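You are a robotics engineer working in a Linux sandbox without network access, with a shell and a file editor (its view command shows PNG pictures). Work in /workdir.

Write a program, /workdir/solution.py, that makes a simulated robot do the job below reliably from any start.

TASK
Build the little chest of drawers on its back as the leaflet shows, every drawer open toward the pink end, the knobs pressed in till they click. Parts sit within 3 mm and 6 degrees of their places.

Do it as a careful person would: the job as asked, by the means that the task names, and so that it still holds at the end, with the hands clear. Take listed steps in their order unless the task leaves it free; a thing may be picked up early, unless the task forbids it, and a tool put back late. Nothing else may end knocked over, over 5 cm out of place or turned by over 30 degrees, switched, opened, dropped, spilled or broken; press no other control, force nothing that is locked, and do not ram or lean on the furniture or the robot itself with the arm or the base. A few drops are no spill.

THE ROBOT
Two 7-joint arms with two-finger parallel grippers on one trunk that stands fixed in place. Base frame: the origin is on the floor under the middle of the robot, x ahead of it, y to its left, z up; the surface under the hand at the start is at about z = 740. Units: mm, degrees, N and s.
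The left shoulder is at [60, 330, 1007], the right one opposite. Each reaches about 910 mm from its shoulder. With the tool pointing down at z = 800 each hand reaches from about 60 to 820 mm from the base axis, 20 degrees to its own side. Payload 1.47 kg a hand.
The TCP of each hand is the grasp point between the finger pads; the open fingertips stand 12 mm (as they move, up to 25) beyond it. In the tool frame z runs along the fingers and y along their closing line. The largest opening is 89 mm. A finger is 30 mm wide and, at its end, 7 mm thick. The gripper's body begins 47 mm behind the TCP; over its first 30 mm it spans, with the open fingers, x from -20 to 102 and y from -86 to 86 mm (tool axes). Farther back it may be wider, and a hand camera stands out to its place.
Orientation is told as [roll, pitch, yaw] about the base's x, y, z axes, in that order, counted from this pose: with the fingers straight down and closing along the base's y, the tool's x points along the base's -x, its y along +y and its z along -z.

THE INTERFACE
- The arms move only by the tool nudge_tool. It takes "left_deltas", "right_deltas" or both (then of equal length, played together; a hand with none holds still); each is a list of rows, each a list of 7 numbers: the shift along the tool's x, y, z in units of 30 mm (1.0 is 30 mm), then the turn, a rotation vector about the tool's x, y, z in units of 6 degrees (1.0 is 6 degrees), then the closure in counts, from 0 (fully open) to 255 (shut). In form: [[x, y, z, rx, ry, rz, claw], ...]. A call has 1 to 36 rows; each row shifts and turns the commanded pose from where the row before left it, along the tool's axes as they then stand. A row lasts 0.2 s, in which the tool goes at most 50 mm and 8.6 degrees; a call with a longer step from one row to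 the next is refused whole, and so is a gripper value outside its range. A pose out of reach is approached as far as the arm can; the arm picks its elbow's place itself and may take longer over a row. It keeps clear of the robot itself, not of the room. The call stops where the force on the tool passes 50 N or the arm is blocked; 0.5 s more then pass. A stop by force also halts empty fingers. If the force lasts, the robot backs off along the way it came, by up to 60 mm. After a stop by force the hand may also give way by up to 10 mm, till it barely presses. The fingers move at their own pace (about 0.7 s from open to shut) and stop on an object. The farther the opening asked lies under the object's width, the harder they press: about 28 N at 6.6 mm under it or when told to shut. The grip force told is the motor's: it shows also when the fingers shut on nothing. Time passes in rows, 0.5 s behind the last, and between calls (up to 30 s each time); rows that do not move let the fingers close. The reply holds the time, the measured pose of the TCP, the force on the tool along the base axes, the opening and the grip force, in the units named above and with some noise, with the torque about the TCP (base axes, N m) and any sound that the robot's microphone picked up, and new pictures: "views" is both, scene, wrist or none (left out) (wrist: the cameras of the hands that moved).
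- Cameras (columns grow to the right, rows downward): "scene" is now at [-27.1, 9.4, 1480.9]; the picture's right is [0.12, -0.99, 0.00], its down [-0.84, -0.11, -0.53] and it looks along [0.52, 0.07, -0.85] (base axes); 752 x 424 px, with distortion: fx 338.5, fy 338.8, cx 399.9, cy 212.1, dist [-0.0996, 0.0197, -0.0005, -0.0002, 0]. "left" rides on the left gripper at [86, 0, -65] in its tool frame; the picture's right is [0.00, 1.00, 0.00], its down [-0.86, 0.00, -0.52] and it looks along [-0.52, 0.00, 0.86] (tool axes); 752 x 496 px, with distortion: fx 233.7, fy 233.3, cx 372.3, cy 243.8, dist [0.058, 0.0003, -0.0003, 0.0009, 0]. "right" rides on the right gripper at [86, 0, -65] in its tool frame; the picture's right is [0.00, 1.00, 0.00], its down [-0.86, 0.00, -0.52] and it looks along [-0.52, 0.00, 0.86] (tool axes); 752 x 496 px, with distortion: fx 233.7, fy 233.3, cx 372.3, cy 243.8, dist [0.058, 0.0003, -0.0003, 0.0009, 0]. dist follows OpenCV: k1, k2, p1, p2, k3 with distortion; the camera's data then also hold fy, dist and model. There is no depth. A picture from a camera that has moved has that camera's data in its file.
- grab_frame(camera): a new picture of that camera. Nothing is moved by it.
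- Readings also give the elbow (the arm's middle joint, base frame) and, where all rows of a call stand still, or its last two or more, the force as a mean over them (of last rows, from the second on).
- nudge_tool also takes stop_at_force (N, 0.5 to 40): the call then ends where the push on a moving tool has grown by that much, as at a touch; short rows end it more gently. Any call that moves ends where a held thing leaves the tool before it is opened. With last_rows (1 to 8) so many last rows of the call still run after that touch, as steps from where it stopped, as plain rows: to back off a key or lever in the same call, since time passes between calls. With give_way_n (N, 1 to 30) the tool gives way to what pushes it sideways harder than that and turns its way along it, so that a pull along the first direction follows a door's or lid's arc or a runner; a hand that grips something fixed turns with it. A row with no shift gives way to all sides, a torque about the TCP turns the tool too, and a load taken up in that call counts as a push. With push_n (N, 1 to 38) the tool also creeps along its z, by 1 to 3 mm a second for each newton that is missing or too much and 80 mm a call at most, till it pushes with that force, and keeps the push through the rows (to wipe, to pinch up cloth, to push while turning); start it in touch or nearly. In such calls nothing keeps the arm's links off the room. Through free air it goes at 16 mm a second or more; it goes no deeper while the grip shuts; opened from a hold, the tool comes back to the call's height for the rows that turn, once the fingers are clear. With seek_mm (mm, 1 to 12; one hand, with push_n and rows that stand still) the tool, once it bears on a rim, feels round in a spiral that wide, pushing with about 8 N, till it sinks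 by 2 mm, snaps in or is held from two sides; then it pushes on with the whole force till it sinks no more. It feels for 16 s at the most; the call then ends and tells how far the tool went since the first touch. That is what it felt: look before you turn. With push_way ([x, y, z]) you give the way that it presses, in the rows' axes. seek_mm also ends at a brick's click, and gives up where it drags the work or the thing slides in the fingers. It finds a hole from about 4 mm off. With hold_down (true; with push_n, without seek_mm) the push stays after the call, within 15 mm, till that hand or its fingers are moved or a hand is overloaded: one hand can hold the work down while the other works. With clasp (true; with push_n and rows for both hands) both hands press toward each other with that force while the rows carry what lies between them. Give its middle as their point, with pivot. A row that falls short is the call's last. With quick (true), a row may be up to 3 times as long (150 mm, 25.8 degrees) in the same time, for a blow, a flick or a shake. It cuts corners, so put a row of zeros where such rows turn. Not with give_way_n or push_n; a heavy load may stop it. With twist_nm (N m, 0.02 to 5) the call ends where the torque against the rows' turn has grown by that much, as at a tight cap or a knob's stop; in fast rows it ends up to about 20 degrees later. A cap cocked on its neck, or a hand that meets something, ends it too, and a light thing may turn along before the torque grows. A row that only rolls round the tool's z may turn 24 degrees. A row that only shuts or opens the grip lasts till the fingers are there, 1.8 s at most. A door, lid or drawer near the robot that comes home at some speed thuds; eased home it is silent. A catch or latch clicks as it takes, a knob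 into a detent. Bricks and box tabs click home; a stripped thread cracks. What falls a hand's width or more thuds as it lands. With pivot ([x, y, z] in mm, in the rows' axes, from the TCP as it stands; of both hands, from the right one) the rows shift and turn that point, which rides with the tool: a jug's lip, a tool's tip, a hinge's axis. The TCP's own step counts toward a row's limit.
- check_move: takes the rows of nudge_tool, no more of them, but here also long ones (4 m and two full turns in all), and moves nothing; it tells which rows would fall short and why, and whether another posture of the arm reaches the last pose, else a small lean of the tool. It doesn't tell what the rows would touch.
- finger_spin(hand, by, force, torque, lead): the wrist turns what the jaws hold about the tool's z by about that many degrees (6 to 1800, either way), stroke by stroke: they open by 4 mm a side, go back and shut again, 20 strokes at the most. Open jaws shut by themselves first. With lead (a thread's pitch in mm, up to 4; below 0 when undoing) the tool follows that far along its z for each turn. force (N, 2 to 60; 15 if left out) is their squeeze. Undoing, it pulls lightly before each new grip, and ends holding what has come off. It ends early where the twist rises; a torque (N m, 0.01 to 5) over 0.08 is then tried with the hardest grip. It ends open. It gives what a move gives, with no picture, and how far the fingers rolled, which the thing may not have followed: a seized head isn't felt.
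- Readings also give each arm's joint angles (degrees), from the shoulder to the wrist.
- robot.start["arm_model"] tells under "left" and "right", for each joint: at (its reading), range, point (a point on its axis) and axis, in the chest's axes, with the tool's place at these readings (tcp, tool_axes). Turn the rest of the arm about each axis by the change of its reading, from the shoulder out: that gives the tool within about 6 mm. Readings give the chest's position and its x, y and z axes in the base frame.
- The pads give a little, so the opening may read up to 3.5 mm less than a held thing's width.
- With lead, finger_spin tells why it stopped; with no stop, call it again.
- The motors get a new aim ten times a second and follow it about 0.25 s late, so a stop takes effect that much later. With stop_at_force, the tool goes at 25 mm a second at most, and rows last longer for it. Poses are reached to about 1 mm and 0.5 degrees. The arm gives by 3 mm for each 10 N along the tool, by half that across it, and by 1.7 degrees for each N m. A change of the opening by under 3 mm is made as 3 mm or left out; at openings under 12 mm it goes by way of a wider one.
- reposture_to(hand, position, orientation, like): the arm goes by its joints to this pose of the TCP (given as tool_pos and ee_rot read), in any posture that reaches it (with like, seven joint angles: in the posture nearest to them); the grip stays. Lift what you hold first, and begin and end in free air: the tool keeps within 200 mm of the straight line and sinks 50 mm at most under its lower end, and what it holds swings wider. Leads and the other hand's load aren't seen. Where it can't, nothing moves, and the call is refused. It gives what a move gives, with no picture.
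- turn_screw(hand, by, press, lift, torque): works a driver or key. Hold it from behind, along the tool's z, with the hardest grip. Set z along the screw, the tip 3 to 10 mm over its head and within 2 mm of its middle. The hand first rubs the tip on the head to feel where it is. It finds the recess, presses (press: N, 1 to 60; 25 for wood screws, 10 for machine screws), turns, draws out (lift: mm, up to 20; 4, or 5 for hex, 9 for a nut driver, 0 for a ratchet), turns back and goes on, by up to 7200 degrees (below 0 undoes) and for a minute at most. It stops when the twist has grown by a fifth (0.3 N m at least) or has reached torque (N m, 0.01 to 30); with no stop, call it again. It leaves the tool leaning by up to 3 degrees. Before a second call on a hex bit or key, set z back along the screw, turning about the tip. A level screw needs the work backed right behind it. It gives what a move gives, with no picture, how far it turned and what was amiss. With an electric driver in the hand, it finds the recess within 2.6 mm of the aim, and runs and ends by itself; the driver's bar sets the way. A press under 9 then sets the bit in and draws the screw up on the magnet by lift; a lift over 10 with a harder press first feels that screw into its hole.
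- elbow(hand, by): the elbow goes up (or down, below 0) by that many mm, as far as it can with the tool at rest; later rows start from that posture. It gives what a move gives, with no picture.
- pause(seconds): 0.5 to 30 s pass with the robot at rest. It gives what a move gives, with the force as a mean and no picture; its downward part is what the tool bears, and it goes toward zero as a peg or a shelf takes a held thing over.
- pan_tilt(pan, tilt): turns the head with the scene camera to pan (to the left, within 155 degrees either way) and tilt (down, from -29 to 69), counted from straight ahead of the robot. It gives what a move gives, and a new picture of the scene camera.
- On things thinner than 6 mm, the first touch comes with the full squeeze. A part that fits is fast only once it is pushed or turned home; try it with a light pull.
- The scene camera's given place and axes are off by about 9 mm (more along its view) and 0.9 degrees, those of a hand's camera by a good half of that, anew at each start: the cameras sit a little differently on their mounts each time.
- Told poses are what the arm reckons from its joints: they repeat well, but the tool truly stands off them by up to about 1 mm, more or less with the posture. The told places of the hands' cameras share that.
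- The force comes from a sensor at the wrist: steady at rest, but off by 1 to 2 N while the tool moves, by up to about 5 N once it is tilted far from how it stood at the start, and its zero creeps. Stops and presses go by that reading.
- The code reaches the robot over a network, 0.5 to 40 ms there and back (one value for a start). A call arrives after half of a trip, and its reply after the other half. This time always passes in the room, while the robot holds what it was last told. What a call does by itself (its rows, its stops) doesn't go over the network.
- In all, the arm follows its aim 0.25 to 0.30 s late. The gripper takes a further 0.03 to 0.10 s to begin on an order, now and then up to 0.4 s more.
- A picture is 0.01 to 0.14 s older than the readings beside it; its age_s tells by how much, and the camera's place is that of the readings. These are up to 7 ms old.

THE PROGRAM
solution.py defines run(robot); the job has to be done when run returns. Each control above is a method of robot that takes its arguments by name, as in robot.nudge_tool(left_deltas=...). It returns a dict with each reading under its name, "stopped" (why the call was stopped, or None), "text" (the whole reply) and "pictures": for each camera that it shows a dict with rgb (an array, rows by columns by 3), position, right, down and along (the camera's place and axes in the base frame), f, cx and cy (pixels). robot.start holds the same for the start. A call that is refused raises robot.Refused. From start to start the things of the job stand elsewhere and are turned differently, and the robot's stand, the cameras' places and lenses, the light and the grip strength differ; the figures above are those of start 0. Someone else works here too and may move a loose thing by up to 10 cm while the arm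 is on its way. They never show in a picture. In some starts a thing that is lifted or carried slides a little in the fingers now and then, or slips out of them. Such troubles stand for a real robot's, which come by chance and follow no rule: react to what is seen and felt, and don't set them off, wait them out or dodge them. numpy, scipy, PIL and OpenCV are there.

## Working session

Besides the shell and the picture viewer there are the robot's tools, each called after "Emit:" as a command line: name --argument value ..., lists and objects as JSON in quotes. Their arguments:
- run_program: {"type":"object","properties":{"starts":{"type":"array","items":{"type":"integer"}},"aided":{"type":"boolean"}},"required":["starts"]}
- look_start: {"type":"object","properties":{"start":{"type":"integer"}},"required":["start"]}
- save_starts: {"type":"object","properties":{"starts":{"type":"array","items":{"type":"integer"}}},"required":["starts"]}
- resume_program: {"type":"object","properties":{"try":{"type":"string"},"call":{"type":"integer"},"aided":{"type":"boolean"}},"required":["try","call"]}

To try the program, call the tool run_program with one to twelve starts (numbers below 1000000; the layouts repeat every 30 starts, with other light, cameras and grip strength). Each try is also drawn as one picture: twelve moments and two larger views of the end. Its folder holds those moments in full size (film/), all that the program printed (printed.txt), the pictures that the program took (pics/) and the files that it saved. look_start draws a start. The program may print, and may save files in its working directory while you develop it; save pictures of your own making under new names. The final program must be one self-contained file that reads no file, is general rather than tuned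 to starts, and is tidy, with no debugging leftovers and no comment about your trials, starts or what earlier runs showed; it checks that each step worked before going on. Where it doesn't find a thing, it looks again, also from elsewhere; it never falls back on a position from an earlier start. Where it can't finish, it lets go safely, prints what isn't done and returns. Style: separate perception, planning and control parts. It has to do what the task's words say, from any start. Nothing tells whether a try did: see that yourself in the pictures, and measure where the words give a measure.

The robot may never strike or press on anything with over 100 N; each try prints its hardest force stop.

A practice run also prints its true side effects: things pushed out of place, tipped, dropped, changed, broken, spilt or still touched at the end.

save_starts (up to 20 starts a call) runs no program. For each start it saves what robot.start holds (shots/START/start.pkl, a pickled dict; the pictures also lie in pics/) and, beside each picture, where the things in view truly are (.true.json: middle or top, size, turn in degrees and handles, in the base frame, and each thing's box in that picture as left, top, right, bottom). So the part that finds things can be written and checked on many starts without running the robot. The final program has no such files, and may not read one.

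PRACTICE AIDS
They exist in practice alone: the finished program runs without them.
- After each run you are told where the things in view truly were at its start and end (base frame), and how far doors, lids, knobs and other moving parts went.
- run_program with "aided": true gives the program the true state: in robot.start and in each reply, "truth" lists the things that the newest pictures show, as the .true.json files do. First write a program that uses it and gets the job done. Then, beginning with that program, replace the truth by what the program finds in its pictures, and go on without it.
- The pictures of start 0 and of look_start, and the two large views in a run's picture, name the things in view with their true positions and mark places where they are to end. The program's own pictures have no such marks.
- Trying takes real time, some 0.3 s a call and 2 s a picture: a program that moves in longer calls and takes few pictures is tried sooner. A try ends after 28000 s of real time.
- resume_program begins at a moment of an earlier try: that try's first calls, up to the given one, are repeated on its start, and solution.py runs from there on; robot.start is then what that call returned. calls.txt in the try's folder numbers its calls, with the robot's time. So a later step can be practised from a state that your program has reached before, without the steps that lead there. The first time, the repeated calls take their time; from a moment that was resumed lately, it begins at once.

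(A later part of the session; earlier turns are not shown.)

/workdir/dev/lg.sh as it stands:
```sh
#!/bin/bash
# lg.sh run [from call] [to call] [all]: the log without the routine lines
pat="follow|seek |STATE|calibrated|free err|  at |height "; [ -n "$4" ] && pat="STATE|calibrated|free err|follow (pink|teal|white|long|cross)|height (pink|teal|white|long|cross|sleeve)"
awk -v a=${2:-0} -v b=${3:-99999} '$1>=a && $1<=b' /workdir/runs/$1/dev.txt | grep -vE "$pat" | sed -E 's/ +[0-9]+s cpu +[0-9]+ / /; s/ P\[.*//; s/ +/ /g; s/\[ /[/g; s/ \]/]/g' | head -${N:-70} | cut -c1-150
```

View /workdir/runs/042_start21/film.png

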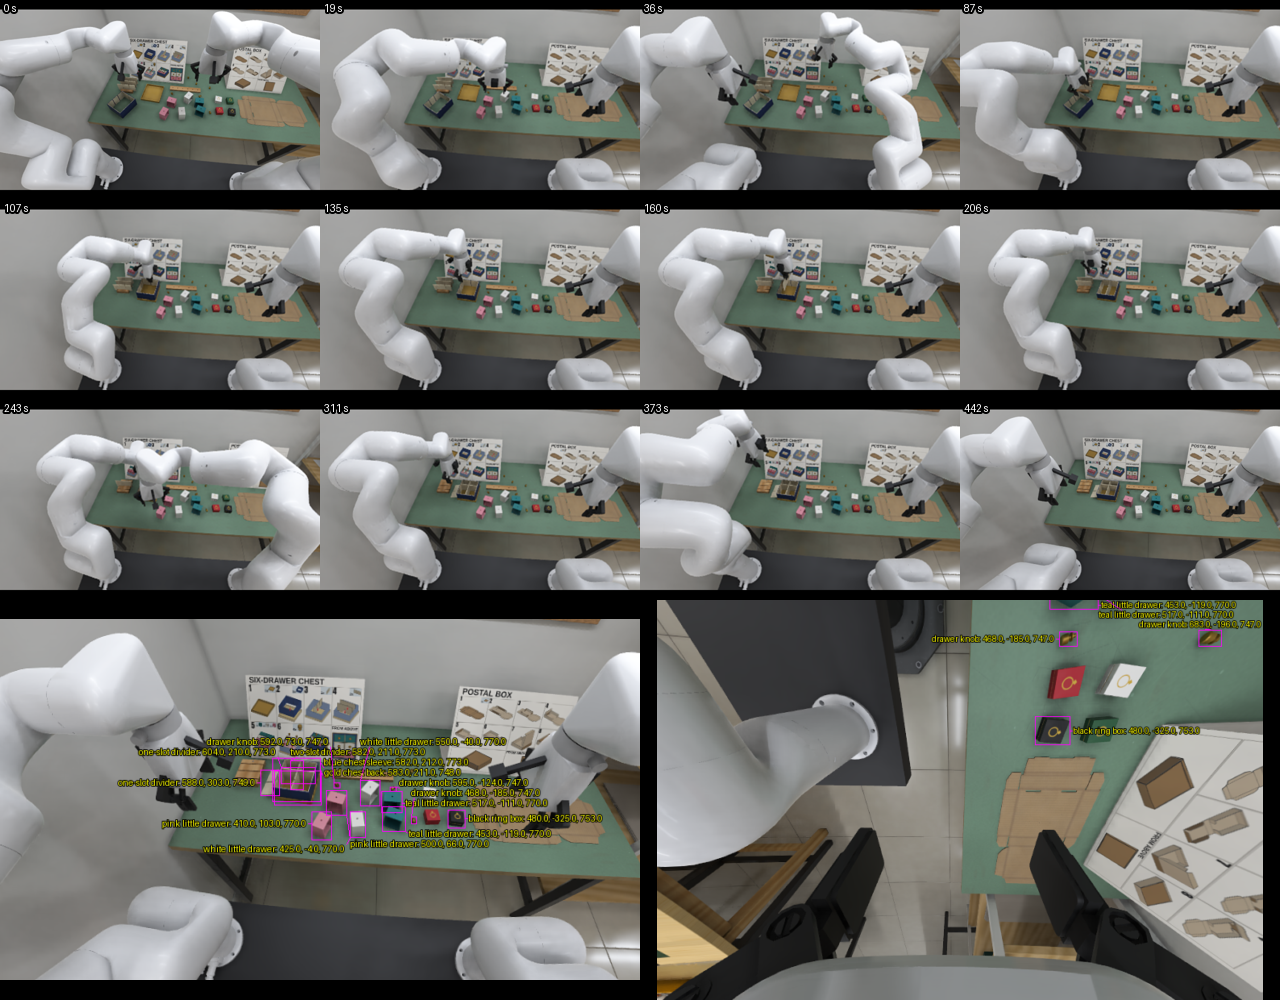

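View /workdir/runs/042_start24/film.png

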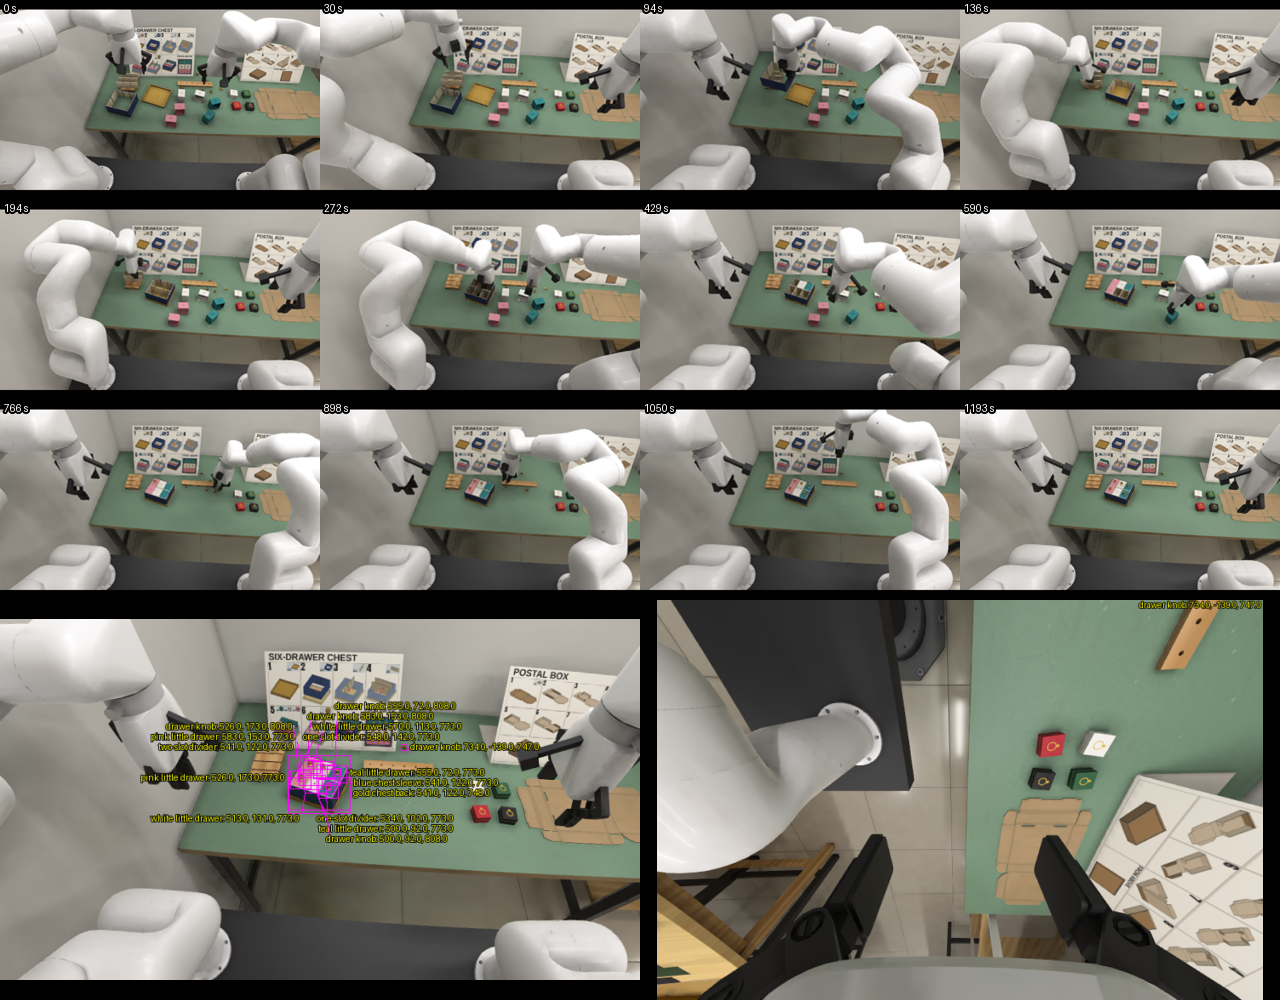

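```bash
cd /workdir && cat src/60_move_planning.py
```

```text
# ======================================================================================
# Planning: grips, the places in the chest, and which hand takes what where
# ======================================================================================

HOVER = 60.0     # a hand arrives this far before a grip


class Grip:
    """The tool's pose in a part's axes, the width between the pads, and the opening to go in with.

    `short` is how far over its seat the part has to be let go; None if the grip only serves to move it about.
    If it `bears`, the fingertips press on what the part lies on, or they would ride over its thin edges."""

    def __init__(self, tool, width, opening, cost=0.0, short=None, bears=False):
        self.tool, self.width, self.opening, self.cost, self.short, self.bears = tool, width, opening, cost, short, bears


def pinch(point, yaw, width, depth, lean=0.0):
    """The tool's pose when the fingertips reach that deep past a point."""
    return tool_down(*point, yaw) @ turn(y=lean) @ shift(z=depth - fingertip(width))


def centred(held, meant):
    """A part's pose in the tool's axes once the pads have shut on it: they square it and push it to their middle."""
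    slip = held @ inverse(meant)
    squared = turn(y=rotation_vector(slip)[1]) @ meant
    return shift(*(apply(slip, (0, 0, 15)) - apply(squared @ inverse(meant), (0, 0, 15))) * (1, 0, 1)) @ squared


def sleeve_grips():
    for quarter, along, yaw in itertools.product((0, 90, 180, 270), (0, -28, 28), (0, 180)):
        point = along, 60.0 if quarter % 180 else 65.6, DEPTH
        yield Grip(turn(z=quarter) @ pinch(point, yaw, 4.9, 24), 4.9, 26, abs(along) / 20, 0)


def divider_grips(places):
    """From above by its faces, at the given places or else near an end."""
    for along, yaw in itertools.product((*places, -39, 39), (0, 180)):
        yield Grip(pinch((along, 0, DEPTH), yaw, 3, 17), 3, 22, 0 if along in places else 0.9, 0)


def drawer_grips():
    """From above by its sides; or by its bottom and the rim of its open side, where the sides are not free."""
    for yaw, aside, opening in itertools.product((90, -90), (0, -9, 9), (70, 62)):
        yield Grip(pinch((0, aside, DEPTH), yaw, 54, 15), 54, opening, abs(aside) / 9 + (70 - opening) / 8, 17)
    for yaw, aside in itertools.product((0, 180), (-16, 16)):
        yield Grip(pinch((aside, 0, DEPTH), yaw, 38, 15), 38, 48, 5, 17)


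def box_grips(shape):
    """Grips from every side across a part's hull: near an end, which leaves the other hand room, or in the middle."""
    for axes in QUARTER_TURNS:
        length, width, height = 2 * np.abs(axes.T) @ shape.half

        def tool(along, depth):
            return pose(shape.middle, axes) @ shift(along, 0, depth - height / 2 - fingertip(width))

        if width < 65:
            for side in (1, -1) if height > 15 else (1, 0, -1):
                yield Grip(tool(side * min(length / 2 - 13, 40), min(15, height + 7)), width, max(width + 12, 22), 1)
            for along in (0, -18, 18, -36, 36) if height < 15 else ():
                yield Grip(tool(along, height), width, width + 6, 3 + (along / 12) ** 2, bears=True)


def low_pinch(rest, yaw, width, point, lean, inset):
    """The tool's pose in a resting part's axes, with the pads' lowest corners just over the table and `inset` past a point."""
    reach = (rest[2, 3] - TABLE - 1 - inset * math.sin(math.radians(abs(lean)))) / math.cos(math.radians(lean))
    corner = shift(np.sign(lean) * (15 - inset), 0, reach - fingertip(width))
    return pose(axes=rest[:3, :3].T) @ tool_down(*point, 0, yaw) @ turn(y=lean) @ corner


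def knob_grips():
    """For a knob that lies with its x axis up, or stands on its head. The first two let a level hand build it in."""
    (lying, _), (standing, _) = RESTS["knob"]
    for opening, cost in ((28, 0), (21, 1.5)):
        yield Grip(low_pinch(lying, 0, 14, (0, 0), -7, 23.5), 14, opening, cost, 0)
    by_the_head = [(0, (0, 0), 14, 22, 1), (30, (0, 0), 15.5, 26, 4), (-30, (0, 0), 15.5, 26, 4)]
    by_both_ends = [(90, (6.5, 0), 22, 30, 3.5), (65, (6.5, 2.8), 23, 31, 6), (115, (6.5, -2.8), 23, 31, 6)]
    for (yaw, point, width, opening, cost), about in itertools.product(by_the_head + by_both_ends, (0, 180)):
        for lean, inset in ((2, 15), (12, 4), (-12, 4), (28, 5), (42, 4.5)):
            yield Grip(low_pinch(lying, yaw + about, width, point, lean, inset), width, opening, cost + abs(lean) / 20)
    for yaw in range(0, 360, 45):
        yield Grip(low_pinch(standing, yaw, 14, (0, 0), 42, 4.5), 14, 24, 4)
    for yaw, lean in ((0, -8), (180, 8)):
        yield Grip(low_pinch(lying, yaw, 11, (10.5, 0), lean, 4.5), 11, 18, 5)


GRIPS = {"sleeve": list(sleeve_grips()), "long divider": list(divider_grips((0,))),
         "cross divider": list(divider_grips((-21, 21))), "drawer": list(drawer_grips()), "knob": list(knob_grips())}
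FITTING = {kind: [grip for grip in grips if grip.short is not None] for kind, grips in GRIPS.items()}
for _kind in ("sleeve", "drawer", *DIVIDERS):
    GRIPS[_kind] += box_grips(SHAPES[_kind])


@functools.lru_cache(maxsize=None)
def go_together(first, second):
    """Whether one hand can come for a part with the second grip, and the other then leave it from the first."""
    if first.tool[:3, 2] @ second.tool[:3, 2] > 0.5:
        return False
    giver, taker = hand_shape(round(first.opening)), hand_shape(round(second.opening))
    between = [inverse(backed(first.tool, a)) @ backed(second.tool, b) for a, b in ((0, 0), (0, 30), (30, 0))]
    return all(giver.boxes.distance(apply(frame, taker.skin)).min() > 9 for frame in between)


def rests_for_relay(thing):
    """How a part can be left on the table, over its origin. A knob that stands on its head is left to topple."""
    if thing.kind == "knob" and thing.pose[2, 2] < -0.8:
        return [shift(z=TABLE + 12) @ turn(x, y) @ turn(x=180) for x, y in ((65, 0), (-65, 0), (0, 65), (0, -65))]
    return [RESTS[thing.kind][0][0]]


def as_held(thing, grip):
    """A part's pose about its middle when the hand that has it points straight down."""
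    return pose(axes=HAND_DOWN @ grip.tool[:3, :3].T) @ pose(-thing.shape.middle)


def touches(thing):
    """Ways to set the shut fingertips on a part, as grips: on its highest points, as they would slip on a slope."""
    skin = thing.skin
    top = skin[skin[:, 2] > skin[:, 2].max() - 2.5]
    for yaw in range(0, 360, 45):
        tool = tool_down(*top[:, :2].mean(0), top[:, 2].max() + fingertip(0), yaw)
        yield Grip(inverse(thing.pose) @ tool, 0, 0, bears=True)


def pushes(knob, way):
    """Ways to set the shut fingertips behind a knob, as grips, to push it along: under them it would only roll."""
    heading = math.degrees(math.atan2(way[1], way[0]))
    for yaw, (lean, inset) in itertools.product((90, -90, 0, 180), ((2, 15), (20, 5), (20, 1), (38, 3))):
        for distance in range(14, 50, 3):
            tool = low_pinch(raised(knob.pose, -1), heading + yaw, 0, -distance * unit(way)[:2], lean, inset)
            if hand_shape(0).boxes.moved(tool).distance(knob.shape.skin).min() > 3:
                yield Grip(tool, 0, 0, 2 * (yaw % 180 == 0) + (15 - inset) / 7)
                break


class Move:
    """What a hand does with a thing and a grip; `action` is one of these:

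    "build in" at the `place` of the chest, "set down" at the `spot`, "drag" along the table to the `spot`,
    or "hand over" at the `spot` in the air, where the other hand takes it with the `second` grip."""

    def __init__(self, action, cost, thing, hand, grip, place=None, spot=None, second=None):
        self.action, self.cost, self.thing, self.hand, self.grip = action, cost, thing, hand, grip
        self.place, self.spot, self.second = place, spot, second
        self.watched = False     # whether the other hand's camera has the part in view


class MovePlanner:
    """Chooses the next move."""

    def __init__(self, world, motion):
        self.world, self.motion = world, motion
        self._stances = {}

    def _stance_cost(self, hand, first, last, opening):
        """The cost of the arm's posture for going from one pose to the other; poses within a few mm share it."""
        key = hand.side, tuple(np.round(np.r_[first[:3], last[:3]] / (0.05, 0.05, 0.05, 5)).ravel())
        if key not in self._stances:
            self._stances[key] = self.motion.stance(hand, [first, last], opening)[1]
        return self._stances[key]

    def _takes(self, thing, frame, grips, hands=None, daring=False, slack=math.inf):
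        """The cost of each hand and grip that can take the thing from that pose, or leave it there; none over `slack` too dear.

        The clutter is known only roughly, and errs on the large side: if `daring`, fingers may feel their way into it."""
        costs = {}
        for grip in sorted(grips, key=lambda grip: grip.cost):
            tool = frame @ grip.tool
            if tool[2, 2] > -0.5 or grip.cost > min(costs.values(), default=math.inf) + slack:
                continue
            tools, cost = [backed(tool, 3.5 * grip.bears), backed(tool, 25)], grip.cost + 6 * thing.missed.count(grip)
            room = self.motion.room_for_hand(tools, grip.opening, [thing])
            if daring and room <= 1:
                cost += 10 - max(room, -20) / 2 + 6 * len(thing.missed)
                room = self.motion.room_for_hand(tools, grip.opening, [thing], clutter=False)
            for hand in (hands or self.motion.hands) if room > 1 else ():
                more = self._stance_cost(hand, backed(tool, HOVER), tool, grip.opening) + (max(7 - room, 0) / 3) ** 2
                if more < math.inf:
                    costs[hand, grip] = cost + more
        return costs

    def _least_take(self, thing, frame):
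        return min(self._takes(thing, frame, GRIPS[thing.kind], slack=0).values(), default=math.inf)

    def _build_cost(self, thing, hand, grip, place):
        tool = raised(self.world.seat(place) @ grip.tool, grip.short)
        skip = [thing] + (self.world.chest if thing.kind != "knob" else [])
        room = self.motion.room_for_hand([tool], grip.width + 8, skip)
        if room < 2:
            return math.inf
        return self._stance_cost(hand, raised(tool, ENTRY[thing.kind] + 40), tool, grip.width) + (max(4 - room, 0) / 1.5) ** 2

    def _knob_outlook(self, thing, places):
        """For each free hole: the least cost of the holes that are left once it has its knob."""
        holes = sorted({tuple(place[:2, 3]) for place in places})
        grip, ways = FITTING["knob"][0], {hole: [] for hole in holes}
        knobs = {hole: thing.shape.skin + self.world.seat(shift(*hole, places[0][2, 3]))[:3, 3] for hole in holes}
        for place in places:
            cost = min(self._build_cost(thing, hand, grip, place) for hand in self.motion.hands)
            fingers = hand_shape(grip.width + 8).boxes.moved(self.world.seat(place) @ grip.tool)
            barred_by = {hole for hole in holes if fingers.distance(knobs[hole]).min() < 4}
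            ways[tuple(place[:2, 3])].append((min(cost, 50), barred_by))

        @functools.lru_cache(maxsize=None)
        def rest(filled):
            return min((min([cost for cost, barred_by in ways[hole] if not barred_by & filled] + [50])
                        + rest(filled | {hole}) for hole in holes if hole not in filled), default=0)

        return {hole: rest(frozenset([hole])) for hole in holes}

    def _builder(self, thing):
        """A function that gives the cost and the best place for building the part in with a hand and a grip."""
        places = self.world.places_for(thing)
        outlook = self._knob_outlook(thing, places) if thing.kind == "knob" else {}
        least = min(outlook.values(), default=0)

        @functools.lru_cache(maxsize=None)
        def best(hand, grip):
            options = [(self._build_cost(thing, hand, grip, place) + outlook.get(tuple(place[:2, 3]), 0) - least, place)
                       for place in (places if grip.short is not None else ())]
            return min(options, key=lambda option: option[0], default=(math.inf, None))

        return best

    def _spots(self, thing):
        """Points of clear table that both hands reach, the best first."""
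        points = Grid(25.0).at(TABLE + 5).reshape(-1, 3)
        radius = np.linalg.norm(thing.shape.half[:2])
        points = points[self.world.on_table(points, radius + 60)]
        room = self.world.distance(points, self.world.solids([thing], coarse=True)) - radius
        reach = np.max([np.linalg.norm((points - hand.arm.shoulder)[:, :2], axis=1) for hand in self.motion.hands], 0)
        merit = np.minimum(room, 60) - np.maximum(reach - 600, 0) / 3 - 1000 * (room < 12)
        for _ in range(8):
            point = points[merit.argmax()]
            if merit.max() > -500:
                yield point * (1, 1, 0)
            merit[np.linalg.norm(points - point, axis=1) < 55] = -1000

    def _relay(self, thing, builder, takes):
        """The best move to a spot of the table from which the thing can be built in; None if there is none."""
        if thing.kind in DIVIDERS:
            return self._perch(thing, takes)
        takes = sorted(takes.items(), key=lambda take: take[1])[:6]
        fitting = [grip for grip in FITTING[thing.kind] if grip.cost < 1]
        rests, best = rests_for_relay(thing), None
        for rank, point in enumerate(self._spots(thing) if takes else ()):
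            for rest, yaw in itertools.product(rests, range(0, 360, 45)):
                spot = flat_pose(*point, yaw) @ rest
                onward = 0 if len(rests) > 1 else min((cost + builder(*key)[0] for key, cost in
                                                       self._takes(thing, spot, fitting).items()), default=math.inf)
                for (hand, grip), cost in takes:
                    cost += 5 + onward + rank / 2
                    if cost < (best.cost if best else math.inf):
                        cost += self._takes(thing, spot, [grip], [hand]).get((hand, grip), math.inf)
                        if cost < (best.cost if best else math.inf):
                            best = Move("set down", cost, thing, hand, grip, spot=spot)
            if best and best.cost < takes[0][1] + 9 + 2 * rank:
                break
        return best

    def _perch(self, thing, takes):
        """The best move that lays a board over a corner of the chest, where the fingers can reach well past its edges."""
        deep, moves = [grip for grip in GRIPS[thing.kind] if grip.width == DEPTH and not grip.bears], []
        for (hand, grip), cost in sorted((take for take in takes.items() if take[0][1].bears), key=lambda take: take[1])[:3]:
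            for x, y, yaw in itertools.product((1, -1), (1, -1), (0, 180)):
                corner = self.world.base.pose @ flat_pose(48 * x, 54 * y, DEPTH + 1.5, yaw - 45 * x * y)
                spot = corner @ as_held(thing, grip)
                more = self._takes(thing, spot, [grip], [hand]).get((hand, grip), math.inf)
                more += min(self._takes(thing, spot, deep, [hand]).values(), default=math.inf)
                moves.append(Move("set down", cost + more + np.linalg.norm(corner[:3, 3] - thing.middle) / 100 + 13,
                                  thing, hand, grip, spot=spot))
        return self._cheapest(moves)

    def _meeting(self, thing, giver, first, second):
        """The cost and the pose in the air at which a part can pass from one grip to the other."""
        taker, ways = self.motion.other(giver), (first.tool[:3, 2], second.tool[:3, 2])
        across = unit(ways[0] - ways[1])
        down = unit(ways[0] + ways[1]) if ways[0] @ ways[1] > -0.9 else -first.tool[:3, 0]
        toward = unit(taker.arm.shoulder - giver.arm.shoulder)
        axes = np.array([toward, -UP, np.cross(toward, -UP)]).T @ np.array([across, down, np.cross(across, down)])
        best = math.inf, None
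        for pitch, yaw, depth, y, height in itertools.product((0, -35, 30, -70), (0, 30, -30), (130, 190), (0, 100, -100), (130, 200)):
            frame = flat_pose(self.world.extent[0] + depth, y, TABLE + height, yaw) @ turn(y=pitch) @ pose(axes=axes)
            frame, cost = frame @ pose(-thing.shape.middle), height / 200
            for hand, grip in ((giver, first), (taker, second)):
                tool = frame @ grip.tool
                if cost < best[0]:
                    cost += self._stance_cost(hand, backed(tool, HOVER), tool, grip.opening)
                    cost += math.inf if self.motion.room_for_hand([tool], grip.opening, [thing]) < 25 else 0
            if cost < best[0] and self.motion.room_for(thing.shape, frame, [thing]) > 25:
                best = cost, frame
            if best[0] < 2.5:
                break
        return best

    def _handover(self, thing, builder, takes):
        """The best move that passes the thing to the other hand, to be built in or passed back; None if there is none."""
        def passes(giver, first, grips):
            return [(builder(self.motion.other(giver), second)[0] + second.cost + 6 * thing.missed.count(second), second)
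                    for second in grips if go_together(first, second)]

        options, fitting = [], [grip for grip in FITTING[thing.kind] if grip.cost < 1]
        for (hand, grip), cost in sorted(takes.items(), key=lambda take: take[1])[:6] if thing.kind != "knob" else ():
            for more, second in passes(hand, grip, GRIPS[thing.kind]):
                back = min((rest for rest, _ in passes(self.motion.other(hand), second, fitting)), default=math.inf)
                back += second.cost + 6 * thing.missed.count(second) + 7
                options.append((cost + 7 + 16 * grip.bears + min(more, back), hand, grip, second))
        best = None
        for cost, hand, grip, second in sorted(options, key=lambda option: option[0])[:12]:
            if cost + 2 < (best.cost if best else math.inf):
                more, spot = self._meeting(thing, hand, grip, second)
                if cost + more < (best.cost if best else math.inf):
                    best = Move("hand over", cost + more, thing, hand, grip, spot=spot, second=second)
        return best

    def _drag(self, thing):
        """The best move that slides the thing to where it can be gripped, on what bears it or on the table; or None."""
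        motion, options, solids = self.motion, [], self.world.solids([thing])
        under = np.array([(*(thing.middle[:2] + (x, y)), thing.skin[:, 2].min() - 3) for x in (-12, 12) for y in (-12, 12)])
        least = min(motion.room_for(thing.shape, raised(thing.pose, 1), [thing]), 3) - 1
        for yaw in range(0, 360, 30):
            for length in range(10, 161, 10):
                way = turn(z=yaw) @ shift(x=length) @ turn(z=-yaw)
                if motion.room_for(thing.shape, raised(way @ thing.pose, 1), [thing]) < least or not \
                        self.world.on_table(apply(way, thing.skin), 25).all():
                    break
                resting = levelled(way @ thing.pose, thing.shape, anyhow=True)
                room = motion.room_for(thing.shape, raised(resting, 1), [thing])
                if solids.distance(apply(way, under)).max() < 0:
                    options.append((length / 40, way, way @ thing.pose))
                elif room > 5:
                    options.append((length / 40 + max(28 - room, 0) / 3, way, resting))
        moves = []
        for cost, way, resting in sorted(options, key=lambda option: option[0])[:50]:
            cost += 6 + self._least_take(thing, resting)
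            for grip in () if cost == math.inf else pushes(thing, way[:3, 3]) if thing.kind == "knob" else touches(thing):
                tools = [pose(share * way[:3, 3]) @ thing.pose @ grip.tool for share in (0, 0.5, 1)]
                room = motion.room_for_hand([raised(tool, 1) for tool in tools], grip.opening, [thing])
                for hand in motion.hands if room > 1 else ():
                    more = self._stance_cost(hand, raised(tools[0], HOVER), tools[-1], grip.opening) + max(8 - room, 0) / 2
                    moves.append(Move("drag", cost + grip.cost + more, thing, hand, grip, spot=way @ thing.pose))
            if any(move.cost < 12 for move in moves):
                break
        return self._cheapest(moves)

    def _make_room(self, thing):
        """The best move that takes a loose part next to the thing out of the way; None if there is none."""
        moves = []
        for other in self.world.loose("drawer", "knob"):
            distance = other.shape.hull.moved(other.pose).distance(thing.skin).min()
            if other is not thing and not other.lost and distance < 30:
                move = self._relay(other, self._builder(other), self._takes(other, other.pose, GRIPS[other.kind]))
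                other.lost = True
                afterwards = self._least_take(thing, thing.pose)
                other.lost = False
                if move:
                    move.cost += min(afterwards, 15) + distance / 10 + 3 * other.troubles
                    moves.append(move)
        return self._cheapest(moves)

    @staticmethod
    def _cheapest(moves):
        return min((move for move in moves if move and move.cost < math.inf), key=lambda move: move.cost, default=None)

    def next_move(self, things):
        """The best move for one of these parts: straight into the chest if one can go there. None if there is none."""
        self._stances = {key: cost for key, cost in self._stances.items() if cost < math.inf}
        builders, moves = {}, []
        for thing in things:
            builder = builders[str(thing)] = builders.get(str(thing)) or self._builder(thing)
            for (hand, grip), cost in self._takes(thing, thing.pose, FITTING[thing.kind], daring=True).items():
                more, place = builder(hand, grip)
                moves.append(Move("build in", cost + more, thing, hand, grip, place=place))
        for thing in things:
            best = self._cheapest(moves)
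            if best is None or best.cost > (9 if best.place is not None else 20):
                takes = self._takes(thing, thing.pose, GRIPS[thing.kind], daring=True, slack=2 if thing.kind == "knob" else math.inf)
                ways = [way(thing, builders[str(thing)], takes) for way in (self._relay, self._handover)]
                if not any(ways) or min(takes.values()) > (16 if thing.kind == "knob" else 10):
                    ways.append(self._drag(thing) or self._make_room(thing))
                moves += ways
        return self._cheapest(moves)

    def onward(self, thing, hand, grip):
        """The best move for a part that is in the hand; None if there is none. A grip that has failed is given up."""
        builder = self._builder(thing)
        cost, place = builder(hand, grip)
        moves = [Move("build in", cost + 50 * thing.missed.count(grip), thing, hand, grip, place=place)]
        if cost == math.inf or grip in thing.missed:
            moves += [way(thing, builder, {(hand, grip): 0}) for way in (self._relay, self._handover)]
        return self._cheapest(moves)

    def putting_away(self, thing, hand, grip):
        """A move that leaves a held part on clear table, about as it is held; None if there is none."""
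        for point, yaw in itertools.product(self._spots(thing), range(0, 360, 45)):
            spot = flat_pose(*point, yaw) @ as_held(thing, grip)
            lowest = min(apply(spot, thing.shape.skin)[:, 2].min(),
                         apply(spot @ grip.tool, hand_shape(round(grip.opening)).skin)[:, 2].min())
            if self._takes(thing, raised(spot, TABLE - lowest), [grip], [hand]):
                return Move("set down", 0, thing, hand, grip, spot=raised(spot, TABLE - lowest))
        return None
```

```bash
cd /workdir && ls /tmp/*.py | head -50; head -1 /tmp/t1.py; ls dev; N=60 dev/lg.sh 042_start24 590 620 all | cut -c1-220
```

```text
/tmp/a1.py
/tmp/b1.py
/tmp/c1.py
/tmp/e1.py
/tmp/e2.py
/tmp/h1.py
/tmp/k1.py
/tmp/k10.py
/tmp/k11.py
/tmp/k12.py
/tmp/k13.py
/tmp/k14.py
/tmp/k15.py
/tmp/k16.py
/tmp/k2.py
/tmp/k3.py
/tmp/k4.py
/tmp/k5.py
/tmp/k6.py
/tmp/k7.py
/tmp/k8.py
/tmp/k9.py
/tmp/r1.py
/tmp/r2.py
/tmp/s1.py
/tmp/s2.py
/tmp/s3.py
/tmp/s4.py
/tmp/t.py
/tmp/t1.py
/tmp/tab.py
exec(open('/workdir/dev/pv.py').read().split("if __name__")[0]+"class FR:"+open('/workdir/dev/pv.py').read().split("class FR:")[1])
a1.py
a2.py
a3.py
base.py
c1.py
edit.py
g1.py
hops.sh
last_dev_solution.py
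lg.sh
m1.py
m2.py
m3.py
m4.py
m5.py
mk.sh
p1.py
p2.py
p3.py
p4.py
p5.py
p6.py
p7.py
p8.py
pv.py
sum.sh
t1.py
vt.py
x1.py
x2.py
x_common.py
x_log.py
x_resume.py
xe.py
xi.py
xkin.py
xlib.py
xs.py
 591 p134 held1 knob d[-0.07 -0.07 -0.6 0. 0. -0.] terr [0.24 0.12 0.06] 92.5
 591 p134 follow sleeve True m0.70 d0.3/0.0 terr [-0.63 -0.02 -0.02] 0.3 
 593 p134 guard 3 stop err[-0.13 0.41 1.78 -0.1 -0.04 -0.15] F[0.4 0.9 1.8]
 594 p134 HEARD ['snap']
 594 p134 STOP nudge_tool stopped in row 3 (right hand): it sank and bears again, or is held from two sides; the commanded pose is now the measured on
 594 p134 press 15 {'seek_mm': 2} d[1.1 -0.4 -7.9] F[-0.1 0.3 1.8]
 597 p134 PLAN none
 597 p134 FAILED no hand can bring the knob to its place
 609 p137 anyhow knob True [734.1 -138.22 747.] up[1. 0. 0.] terr [0.1 0.78 0.] 2.0
 616 p139 anyhow knob True [734.1 -138.22 747.] up[1. 0. 0.] terr [0.1 0.78 -0.] 2.0
 616 p139 PLAN none
 616 p139 FAILED no hand can bring the knob to its place
```

```bash
cd /workdir && cat src/25_world.py src/35_room.py src/80_job.py
```

```text
class Thing:
    """A part of the kit. `place` is its pose in the back's axes once it is built in; `lost` if its pose is stale.

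    `troubles` counts the steps with it that failed, and `missed` lists the grips that failed as it lies or is held."""

    def __init__(self, kind, frame, colour=None, lost=False):
        self.kind, self.pose, self.colour, self.place = kind, frame, colour, None
        self.shape, self.lost, self.troubles, self.missed = SHAPES[kind], lost, 0, []

    def __str__(self):
        return f"{self.colour} {self.kind}" if self.kind == "drawer" else self.kind

    @property
    def middle(self):
        return apply(self.pose, self.shape.middle)

    @property
    def skin(self):
        return apply(self.pose, self.shape.skin)


class World:
    """What is known of the room: the parts, the wall and leaflets, and the low clutter on the table."""

    def __init__(self):
        self.things = [Thing(kind, np.eye(4), colour, lost=True) for kind, colour, count in KIT for _ in range(count)]
        self.find("back")[0].place = np.eye(4)
        self.rack = self.find("rack")[0]
        self.extent, self.fixtures, self.clutter = None, Boxes(), None

    def on_table(self, points, margin=0.0):
        x0, x1, y0, y1 = np.array(self.extent) + margin * np.array([1, -1, 1, -1])
        return (points[..., 0] > x0) & (points[..., 0] < x1) & (points[..., 1] > y0) & (points[..., 1] < y1)

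    def find(self, kind):
        return [t for t in self.things if t.kind == kind]

    def loose(self, *kinds):
        return [t for t in self.things if t.kind in kinds and t.place is None]

    @property
    def chest(self):
        """The back and all that is built into it."""
        return [t for t in self.things if t.place is not None]

    @property
    def base(self):
        """The part from which the chest's places are reckoned: the sleeve once it is in, until then the back."""
        return next(t for t in self.find("sleeve") + self.find("back") if t.place is not None)

    def seat(self, place):
        """The pose of a place of the chest."""
        return self.base.pose @ inverse(self.base.place) @ place

    def places_for(self, thing):
        """The free places of the chest that a part may take, in the back's axes."""
        if thing.kind == "drawer":
            places = [shift(x, ROWS[thing.colour], FLOOR) for x in (-COLUMN, COLUMN)]
        elif thing.kind == "knob":
            places = [shift(x, y, FLOOR + DEPTH + KNOB_COLLAR) @ turn(z=yaw)
                      for x in (-COLUMN, COLUMN) for y in ROWS.values() for yaw in range(0, 360, 15)]
        elif thing.kind == "cross divider":
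            places = [flat_pose(0, y, FLOOR, yaw) for y in (-ROW / 2, ROW / 2) for yaw in (0, 180)]
        else:
            places = [flat_pose(0, 0, FLOOR, yaw) for yaw in ((0, 180) if thing.kind == "sleeve" else (90, -90))]
        taken = [t.place for t in self.chest if t.kind == thing.kind]
        return [place for place in places if all(np.linalg.norm((place - other)[:2, 3]) > 10 for other in taken)]

    def place_reached(self, thing):
        """The free place that a loose part has sunk more than half way into; None if there is none."""
        for place in self.places_for(thing):
            offset = inverse(self.seat(place)) @ thing.pose
            if np.linalg.norm(offset[:2, 3]) < 3 and offset[2, 3] < 0.55 * ENTRY[thing.kind] and np.linalg.norm(
                    rotation_vector(offset)) < 8:
                return place
        return None

    def solids(self, skip=(), coarse=False, near=None, above=-math.inf):
        """The boxes of the things, or their hulls if `coarse`; only of those near a point and above a height."""
        boxes = Boxes()
        for thing in self.things:
            if thing not in skip and not thing.lost and (near is None or np.linalg.norm(thing.middle - near) < 260):
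                hull = thing.shape.hull.moved(thing.pose)
                if thing.middle[2] + np.abs(thing.pose[2, :3]) @ thing.shape.half > above:
                    boxes += hull if coarse else thing.shape.boxes.moved(thing.pose)
        return boxes

    def distance(self, points, solids, clutter=True):
        """How far each point is from the given solids, the fixtures and the clutter."""
        flat = points.reshape(-1, 3)
        result = (solids + self.fixtures).distance(flat)
        if clutter and self.clutter is not None:
            result = np.minimum(result, self.clutter.distance(flat))
        return result.reshape(points.shape[:-1])

# ======================================================================================
# Perception: the room
# ======================================================================================

LEAFLET_LEAN, LEAFLET_LENGTH = 29.0, 345.0
CLUTTER_HEIGHT = 42.0


class Grid:
    """Square cells over the table, indexed [x, y]."""

    def __init__(self, cell, x=(160.0, 1000.0), y=(-640.0, 680.0)):
        self.cell, self.origin = cell, np.array([x[0], y[0]])
        self.xs, self.ys = np.arange(x[0], x[1] + cell / 2, cell), np.arange(y[0], y[1] + cell / 2, cell)

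    @staticmethod
    def around(centre, reach, cell):
        reach = math.ceil(reach / cell) * cell
        return Grid(cell, (centre[0] - reach, centre[0] + reach), (centre[1] - reach, centre[1] + reach))

    def at(self, height):
        return np.stack([*np.meshgrid(self.xs, self.ys, indexing="ij"), np.full((len(self.xs), len(self.ys)), height)], -1)


def tally(pictures, points, paints, boxes):
    """For each point: in how many pictures it has one of the paints, and how many have it in open view."""
    results = [p.witness(points, paints, p.open_pixels(boxes)) for p in pictures]
    return np.sum(results, 0)


def leaflet_over(cells):
    """A box for a leaning card, from the points of the table that it hides. Their near edge is its foot."""
    front = np.array([min(cells[cells[:, 1] == y], key=lambda cell: cell[0]) for y in np.unique(cells[:, 1])])
    front = front[front[:, 0] < front[:, 0].min() + 45]
    slope = np.clip(stats.theilslopes(front[:, 0], front[:, 1])[0], -0.15, 0.15) if len(front) > 1 else 0
    frame = flat_pose(0, 0, TABLE, -math.degrees(math.atan(slope)))
    depths, sides, _ = apply(inverse(frame), cells).T
    sides = sides[depths < depths.min() + 20]
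    card = Boxes.spanning((0, 400, sides.min() - 5, sides.max() + 5, -100, LEAFLET_LENGTH))
    return card.moved(frame @ shift(x=depths.min() - 8) @ turn(y=LEAFLET_LEAN))


def measure_room(pictures):
    """The table's extent (x0, x1, y0, y1), and boxes for the walls and the leaflets that stand on it."""
    grid = Grid(4.0)
    points = grid.at(TABLE)
    bare = ndimage.binary_opening(tally(pictures, points, ["table"], Boxes())[0] > 0.9, np.ones((3, 3)))
    xs, ys = grid.xs[bare.sum(1) > 25], grid.ys[bare.sum(0) > 25]
    if not len(xs) or not len(ys):
        return None, Boxes()
    extent = xs[0], xs[-1], ys[0], ys[-1]
    fixtures = Boxes.spanning((-600, 1500, ys[-1], ys[-1] + 300, 0, 2500), (xs[-1], xs[-1] + 300, -1500, 1500, 0, 2500))
    paper = (tally(pictures, points, ["white"], Boxes())[0] > 0.9) & ~bare
    paper = ndimage.binary_fill_holes(ndimage.binary_closing(paper, np.ones((3, 3)))) & ~bare
    paper &= (points[..., 0] > xs[0] + 100) & (points[..., 0] < xs[-1] - 20) & (points[..., 1] < ys[-1] - 20)
    labels, count = ndimage.label(ndimage.binary_opening(paper, np.ones((15, 30))))
    for label in range(1, count + 1):
        fixtures += leaflet_over(points[ndimage.binary_dilation(labels == label, iterations=4, mask=paper)])
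    return extent, fixtures


class Clutter:
    """Whatever else stands on the table, as a field of distances. Space is free where bare table shows through it."""

    def __init__(self, pictures, world):
        self.grid, self.views = Grid(2.0), []
        self.add(pictures, world)

    def add(self, pictures, world):
        """Takes in more pictures; they have to show the things where the world now has them."""
        known = world.solids().grown(2.5)
        self.views += [(p, p.open_pixels(known)) for p in pictures]
        points = self.grid.at(TABLE)

        def counts(places):
            return np.sum([p.witness(places, ["table"], mask) for p, mask in self.views], 0)

        bare, seen = counts(points)
        filled = (bare < 0.6) & (seen > 0.9) & world.on_table(points) & (world.fixtures.distance(
            points.reshape(-1, 3)).reshape(bare.shape) > 0)
        filled = ndimage.binary_opening(filled, np.ones((3, 3)))
        levels = np.arange(0, CLUTTER_HEIGHT + 30, self.grid.cell)
        solid = np.zeros(filled.shape + levels.shape, bool)
        for k, level in enumerate(levels[levels <= CLUTTER_HEIGHT]):
            if filled.any():
                filled[filled] = counts(points[filled] + level * UP)[0] < 0.6
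            solid[:, :, k] = filled
        solid[0, 0, 0] = True
        outside, inside = (ndimage.distance_transform_edt(mask) for mask in (~solid, solid))
        self.field = (self.grid.cell * np.where(solid, 0.5 - inside, outside - 0.5)).astype(np.float32)

    def distance(self, points):
        cells = (points - (*self.grid.origin, TABLE)) / self.grid.cell
        inside = np.clip(cells, 0, np.array(self.field.shape) - 1)
        return (ndimage.map_coordinates(self.field, inside.T, order=1)
                + np.maximum(cells[:, 2] - inside[:, 2], 0) * self.grid.cell * 0.8)

# ======================================================================================
# Control: getting about and looking
# ======================================================================================


class Scout:
    """Takes the hands from place to place and gathers the pictures that keep the world up to date."""

    def __init__(self, rig, world, motion):
        self.rig, self.world, self.motion, self.tracker = rig, world, motion, Tracker(world)

    def _drive(self, hand, joints, tool=None):
        for attempt in range(3):
            route = self.motion.route(hand, joints, attempt)
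            if route is None:
                break
            try:
                for stop in route:
                    stopped = hand.reposture(stop, tool if stop is route[-1] else None)
                    if stopped:
                        raise Failed(f"the {hand.side} arm was stopped on its way: {stopped}")
                return
            except Refused:
                continue
        raise Failed(f"the {hand.side} arm has no free way")

    def park(self, hand):
        if np.abs(hand.joints - self.motion.parking[hand])[3:].max() > 10 or gap(
                hand.tool, hand.arm.body(self.motion.parking[hand])[0][0])[0] > 20:
            self._drive(hand, self.motion.parking[hand])

    def travel(self, hand, tool, then=(), alone=True):
        """Brings the tool to a pose, in a posture that leads straight on to the further poses."""
        joints, _ = self.motion.stance(hand, [tool, *then], hand.opening, hand.cargo)
        if joints is None:
            raise Failed(f"the {hand.side} hand can't get there")
        if alone:
            self.park(self.motion.other(hand))
        self._drive(hand, joints, tool)

    def view(self, hand, point, yaw, height, slant=0.3):
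        """A list with a picture of that point; it is empty if the hand can't get there."""
        tool = self.motion.lookout(hand, point, yaw, height, slant)
        if tool is None:
            return []
        self.travel(hand, tool)
        if hand.load is None and hand.opening < WIDEST - 3:
            hand.set_opening(WIDEST)
        return [hand.look()]

    def close_views(self, point, yaws, height, slant=0.3):
        """Pictures by the nearer empty hand; the yaws are counted from looking back toward its shoulder."""
        hand = min(self.rig.hands, key=lambda h: (h.load is not None, np.linalg.norm(h.arm.shoulder - point)))
        away = point - hand.arm.shoulder
        ahead = math.degrees(math.atan2(away[1], away[0])) + 180
        return [picture for yaw in yaws for picture in self.view(hand, point, ahead + yaw, height, slant)]

    def watch(self, hand, board):
        """Brings the hand to where it sees the board in the other hand from the side. Tells whether it got there."""
        joints = self.motion.side_view(hand, board)
        if joints is None or self.motion.route(hand, joints) is None:
            return False
        hand.set_opening(WIDEST)
        self._drive(hand, joints)
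        return True

    def overview(self):
        for hand in self.rig.hands:
            self.park(hand)
        return self.rig.overview(5, 54)

    def _measure_room(self, pictures, margin):
        self.world.extent, fixtures = measure_room(pictures)
        if self.world.extent is None:
            raise Failed("the table was not seen")
        self.world.fixtures = fixtures.grown(margin)

    def survey(self):
        """Finds the room and the parts, and calibrates the cameras on the drawers."""
        world, tracker, (left, right) = self.world, self.tracker, self.rig.hands
        first = self.rig.first_pictures()
        self._measure_room(first, 25)
        for hand in self.rig.hands:
            waiting = tool_down(290, hand.arm.shoulder[1] * 0.97, TABLE + 350, math.copysign(90, hand.arm.shoulder[1]))
            joints = self.motion.stance(hand, [waiting])[0]
            self.motion.parking[hand] = hand.joints if joints is None else joints
        scene = self.overview()
        self._measure_room(first + [scene], 25)
        frame_parts, drawers = world.find("back") + world.find("sleeve"), world.find("drawer")
        coloured = [t for t in drawers if t.colour != "white"]
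        for thing in frame_parts + coloured:
            tracker.glimpse(thing, [scene])

        def middle(things):
            table = np.array([np.mean(world.extent[:2]), 0, TABLE])
            return np.mean([t.middle for t in things if not t.lost] or [table], 0)

        back, sleeve, group = middle(frame_parts[:1]), middle(frame_parts[1:]), middle(coloured)
        rack = (rack_spots([scene], world, world.solids().grown(5)) or [sleeve])[0]
        rounds = {left: [((sleeve + rack) / 2, 100, 230), (group + (0, 40, 0), 45, 170), (group + (0, 40, 0), 180, 210),
                         (group + (0, 40, 0), -90, 160), (back, -90, 220)],
                  right: [(group, -90, 170), (group + (200, 0, 0), -40, 220), (group + (60, 0, 0), 180, 210),
                          (group, 90, 160), ((back + group) / 2 + (150, 0, 0), 130, 220)]}
        pictures = [p for hand, views in rounds.items() for view in views for p in self.view(hand, *view)]
        for thing in coloured + world.find("strip"):
            tracker.glimpse(thing, pictures)
        calibrate_on_holes(pictures + [scene], [t for t in coloured if not t.lost])
        self._measure_room(pictures, 0)
        for thing in coloured + frame_parts + [t for t in drawers if t not in coloured] + world.find("strip"):
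            if thing.lost or not tracker.follow(thing, pictures):
                thing.lost = True
                tracker.seek(thing, pictures, [UPRIGHT])
        calibrate_on_holes(pictures + [scene], [t for t in drawers if not t.lost])
        tracker.seek_in_rack(world.loose(*DIVIDERS), pictures)
        for thing in world.find("knob"):
            tracker.seek(thing, pictures, RESTS["knob"][:1])
        world.clutter = Clutter(pictures, world)

    def survey_knobs(self):
        """Looks closely at the knobs and at what lies round them."""
        knobs, pictures = [t for t in self.world.loose("knob") if not t.lost], []
        for yaw in (60, -60):
            looked = []
            for knob in sorted(knobs, key=lambda t: t.middle[1] * yaw):
                if all(np.linalg.norm(knob.middle - point) > 90 for point in looked):
                    looked.append(np.mean([t.middle for t in knobs if np.linalg.norm(t.middle - knob.middle) < 120], 0))
                    pictures += self.close_views(looked[-1], [yaw], 100)
        for knob in knobs:
            knob.lost = not self.tracker.follow(knob, pictures)
        self.world.clutter.add(pictures, self.world)

    def _stations(self, thing):
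        """Where to look for a lost thing: where it was last, where the head sees its like, and all over the table."""
        if thing.pose[2, 3] > 0:
            yield thing.middle
        for _, frame in self.tracker.candidates(thing, [self.overview()], tries=2)[:2]:
            yield apply(frame, thing.shape.middle)
        x0, _, y0, y1 = self.world.extent
        for y, x in itertools.product(np.linspace(y1 - 130, max(y0, -500) + 100, 4), (x0 + 130, x0 + 380)):
            yield np.array([x, y, TABLE])

    def _found_in(self, thing, pictures, near, reach):
        if thing.place is not None:
            return self.tracker.seek(thing, pictures)
        if thing.kind in DIVIDERS and self.world.rack.lost:
            unseen = [t for t in self.world.loose(*DIVIDERS) if t.lost]
            if self.tracker.seek_in_rack(unseen or [thing], pictures):
                return True
        return self.tracker.seek_anyhow(thing, pictures, near, reach)

    def look_for(self, thing):
        """Finds a lost thing, and makes sure of it from closer by."""
        for point in self._stations(thing):
            pictures = self.close_views(point, (60, -60, 170), 220, 0.6)
            if len(pictures) > 1 and self._found_in(thing, pictures, point, 190):
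                closer = self.close_views(thing.middle, (-100, 80), thing.skin[:, 2].max() - TABLE + 110, 0.5)
                if self._found_in(thing, closer + pictures[:2], thing.middle, 30):
                    for other in self.world.loose(*ENTRY) + [self.world.base]:
                        if other is not thing and not other.lost and np.linalg.norm(other.middle - thing.middle) < 170:
                            self.tracker.follow(other, closer + pictures)
                    return
            thing.lost = True
        thing.troubles += 2
        raise Failed(f"the {thing} was not found")
```

```bash
cd /workdir && cat dev/pv.py; grep -n "STATE" runs/042_start24/dev.txt | tail -5;  grep -n "STATE" runs/042_start21/dev.txt | tail -6; cat /tmp/k14.py | head -30
```

```text
# usage: pv.py run idx[,idx..] [k] [crop x0,y0,x1,y1] [noov]
exec(open('dev/base.py').read())
class Lazy:
    def __init__(s,d):
        s.log,s.ex=pickle.load(open(d+'/log.pkl','rb'));s.files=[];k=0
        files=[(f[:-5],np.array(json.load(open(f))['position'])) for f in sorted(glob.glob(d+'/pics/*.json'),key=lambda f:(int(os.path.basename(f).split('_')[0]),f)) if 'true' not in f]
        for e in s.log:
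            c=[i for i,(f,p) in enumerate(files) if np.abs(p-e['position']).max()<.06 and (i>=k or 'pics/000' in f)]
            s.files.append(files[c[0]][0] if c else None);k=max(k,c[0]+1) if c else k
        try: s.cams=list(pickle.load(open(d+'/state.pkl','rb'))['states'].values())[0]['cams']
        except Exception: s.cams={}
    def __len__(s): return len(s.log)
    def __getitem__(s,i):
        e,f=s.log[i],s.files[i];c=Camera();c.correction=e['correction'];name=f.split('_')[-1]
        if name in s.cams: c.table_colour=s.cams[name][1]
        p=Picture(vt.load(f),c,e['tool'],Boxes(*e['screens']));p.name=name;p.file=f;p.index=i;return p
def open_run(d):
    P=Lazy(d);return P,P.ex
def world_at(ex,i,first=False):
    s=[x for x in ex['snap'] if x[0]<=i];s=s[-1] if not first else [x for x in ex['snap'] if x[0]>=i][0]
    w=World();w.things=[];w.extent=ex['extent'];w.fixtures=Boxes(*ex['fixtures'])
    for k,c,F,pl,lost in s[2]: t=Thing(k,F,c,lost);t.place=pl;w.things.append(t)
    w.rack=(w.find('rack') or [w.rack])[0]
    return w
if __name__=='__main__' and len(sys.argv)>2 and sys.argv[0].endswith('pv.py'):
    P,ex=open_run('runs/'+sys.argv[1]);k=int(sys.argv[3]) if len(sys.argv)>3 else 1;box=[int(v) for v in sys.argv[4].split(',')] if len(sys.argv)>4 and ',' in sys.argv[4] else None;ims=[]
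    for i in map(int,sys.argv[2].split(',')):
        w=world_at(ex,i);p=P[i];it=[] if 'noov' in sys.argv else [(t.shape,t.pose,w.solids([t]).grown(-.2)) if t.kind!='knob' else apply(t.pose,[(0,0,0),(0,0,-17.5)]) for t in w.things if not t.lost]
        ims.append(overlay(p,it,k,box,0.8))
    vt.save('v/a.png',grid(ims,min(len(ims),max(1,1600//ims[0].shape[1]))))
class FR:
    def __init__(s,st): s.start=st
def offline(d,i,first=False):
    P,ex=open_run('runs/'+d);w=world_at(ex,i,first);n=int(d.split('start')[1])%30
    rig=Rig(FR(pickle.load(open(f'shots/{n}/start.pkl','rb'))));mo=MotionPlanner(w,rig.hands)
    if ex['clutter'] is not None: w.clutter=Clutter.__new__(Clutter);w.clutter.grid=Grid(2.0);w.clutter.field=ex['clutter'].astype(np.float32)
    for h in rig.hands: mo.parking[h]=mo.stance(h,[tool_down(290,h.arm.shoulder[1]*.97,TABLE+350,math.copysign(90,h.arm.shoulder[1]))])[0]
    return P,w,mo,MovePlanner(w,mo)
401: 616 1083s cpu 178 p139 STATE 616
404: 618 1097s cpu 186 p139 STATE 618
407: 636 1135s cpu 196 p144 STATE 636
410: 638 1146s cpu 201 p144 STATE 638
413: 654 1179s cpu 210 p149 STATE 654
112: 173  311s cpu  63 p47  STATE 173
116: 188  343s cpu  76 p52  STATE 188
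119: 190  353s cpu  77 p52  STATE 190
123: 205  384s cpu  90 p57  STATE 205
126: 207  395s cpu  93 p57  STATE 207
130: 222  426s cpu 106 p62  STATE 222
exec(open('/tmp/t1.py').read().split('\n')[0])
# check the grips against the knob's true outline
ang=np.radians(np.arange(0,360,10));pts=np.concatenate([np.c_[r*np.cos(ang),r*np.sin(ang),np.full(len(ang),z)] for z,r in KNOB_PROFILE])
for n,g in enumerate(GRIPS['knob']):
    q=apply(inverse(g.tool),pts);inside=(np.abs(q[:,0])<15)&(q[:,2]<fingertip(g.width));q=q[inside]
    a,b=q[q[:,1].argmin()],q[q[:,1].argmax()]
    print(n,g.width,g.opening,round(g.cost,1),'span %.1f %.1f'%(a[1],b[1]),'margin to pad edges %.1f %.1f %.1f %.1f'%(15-abs(a[0]),fingertip(g.width)-a[2],15-abs(b[0]),fingertip(g.width)-b[2]))
```

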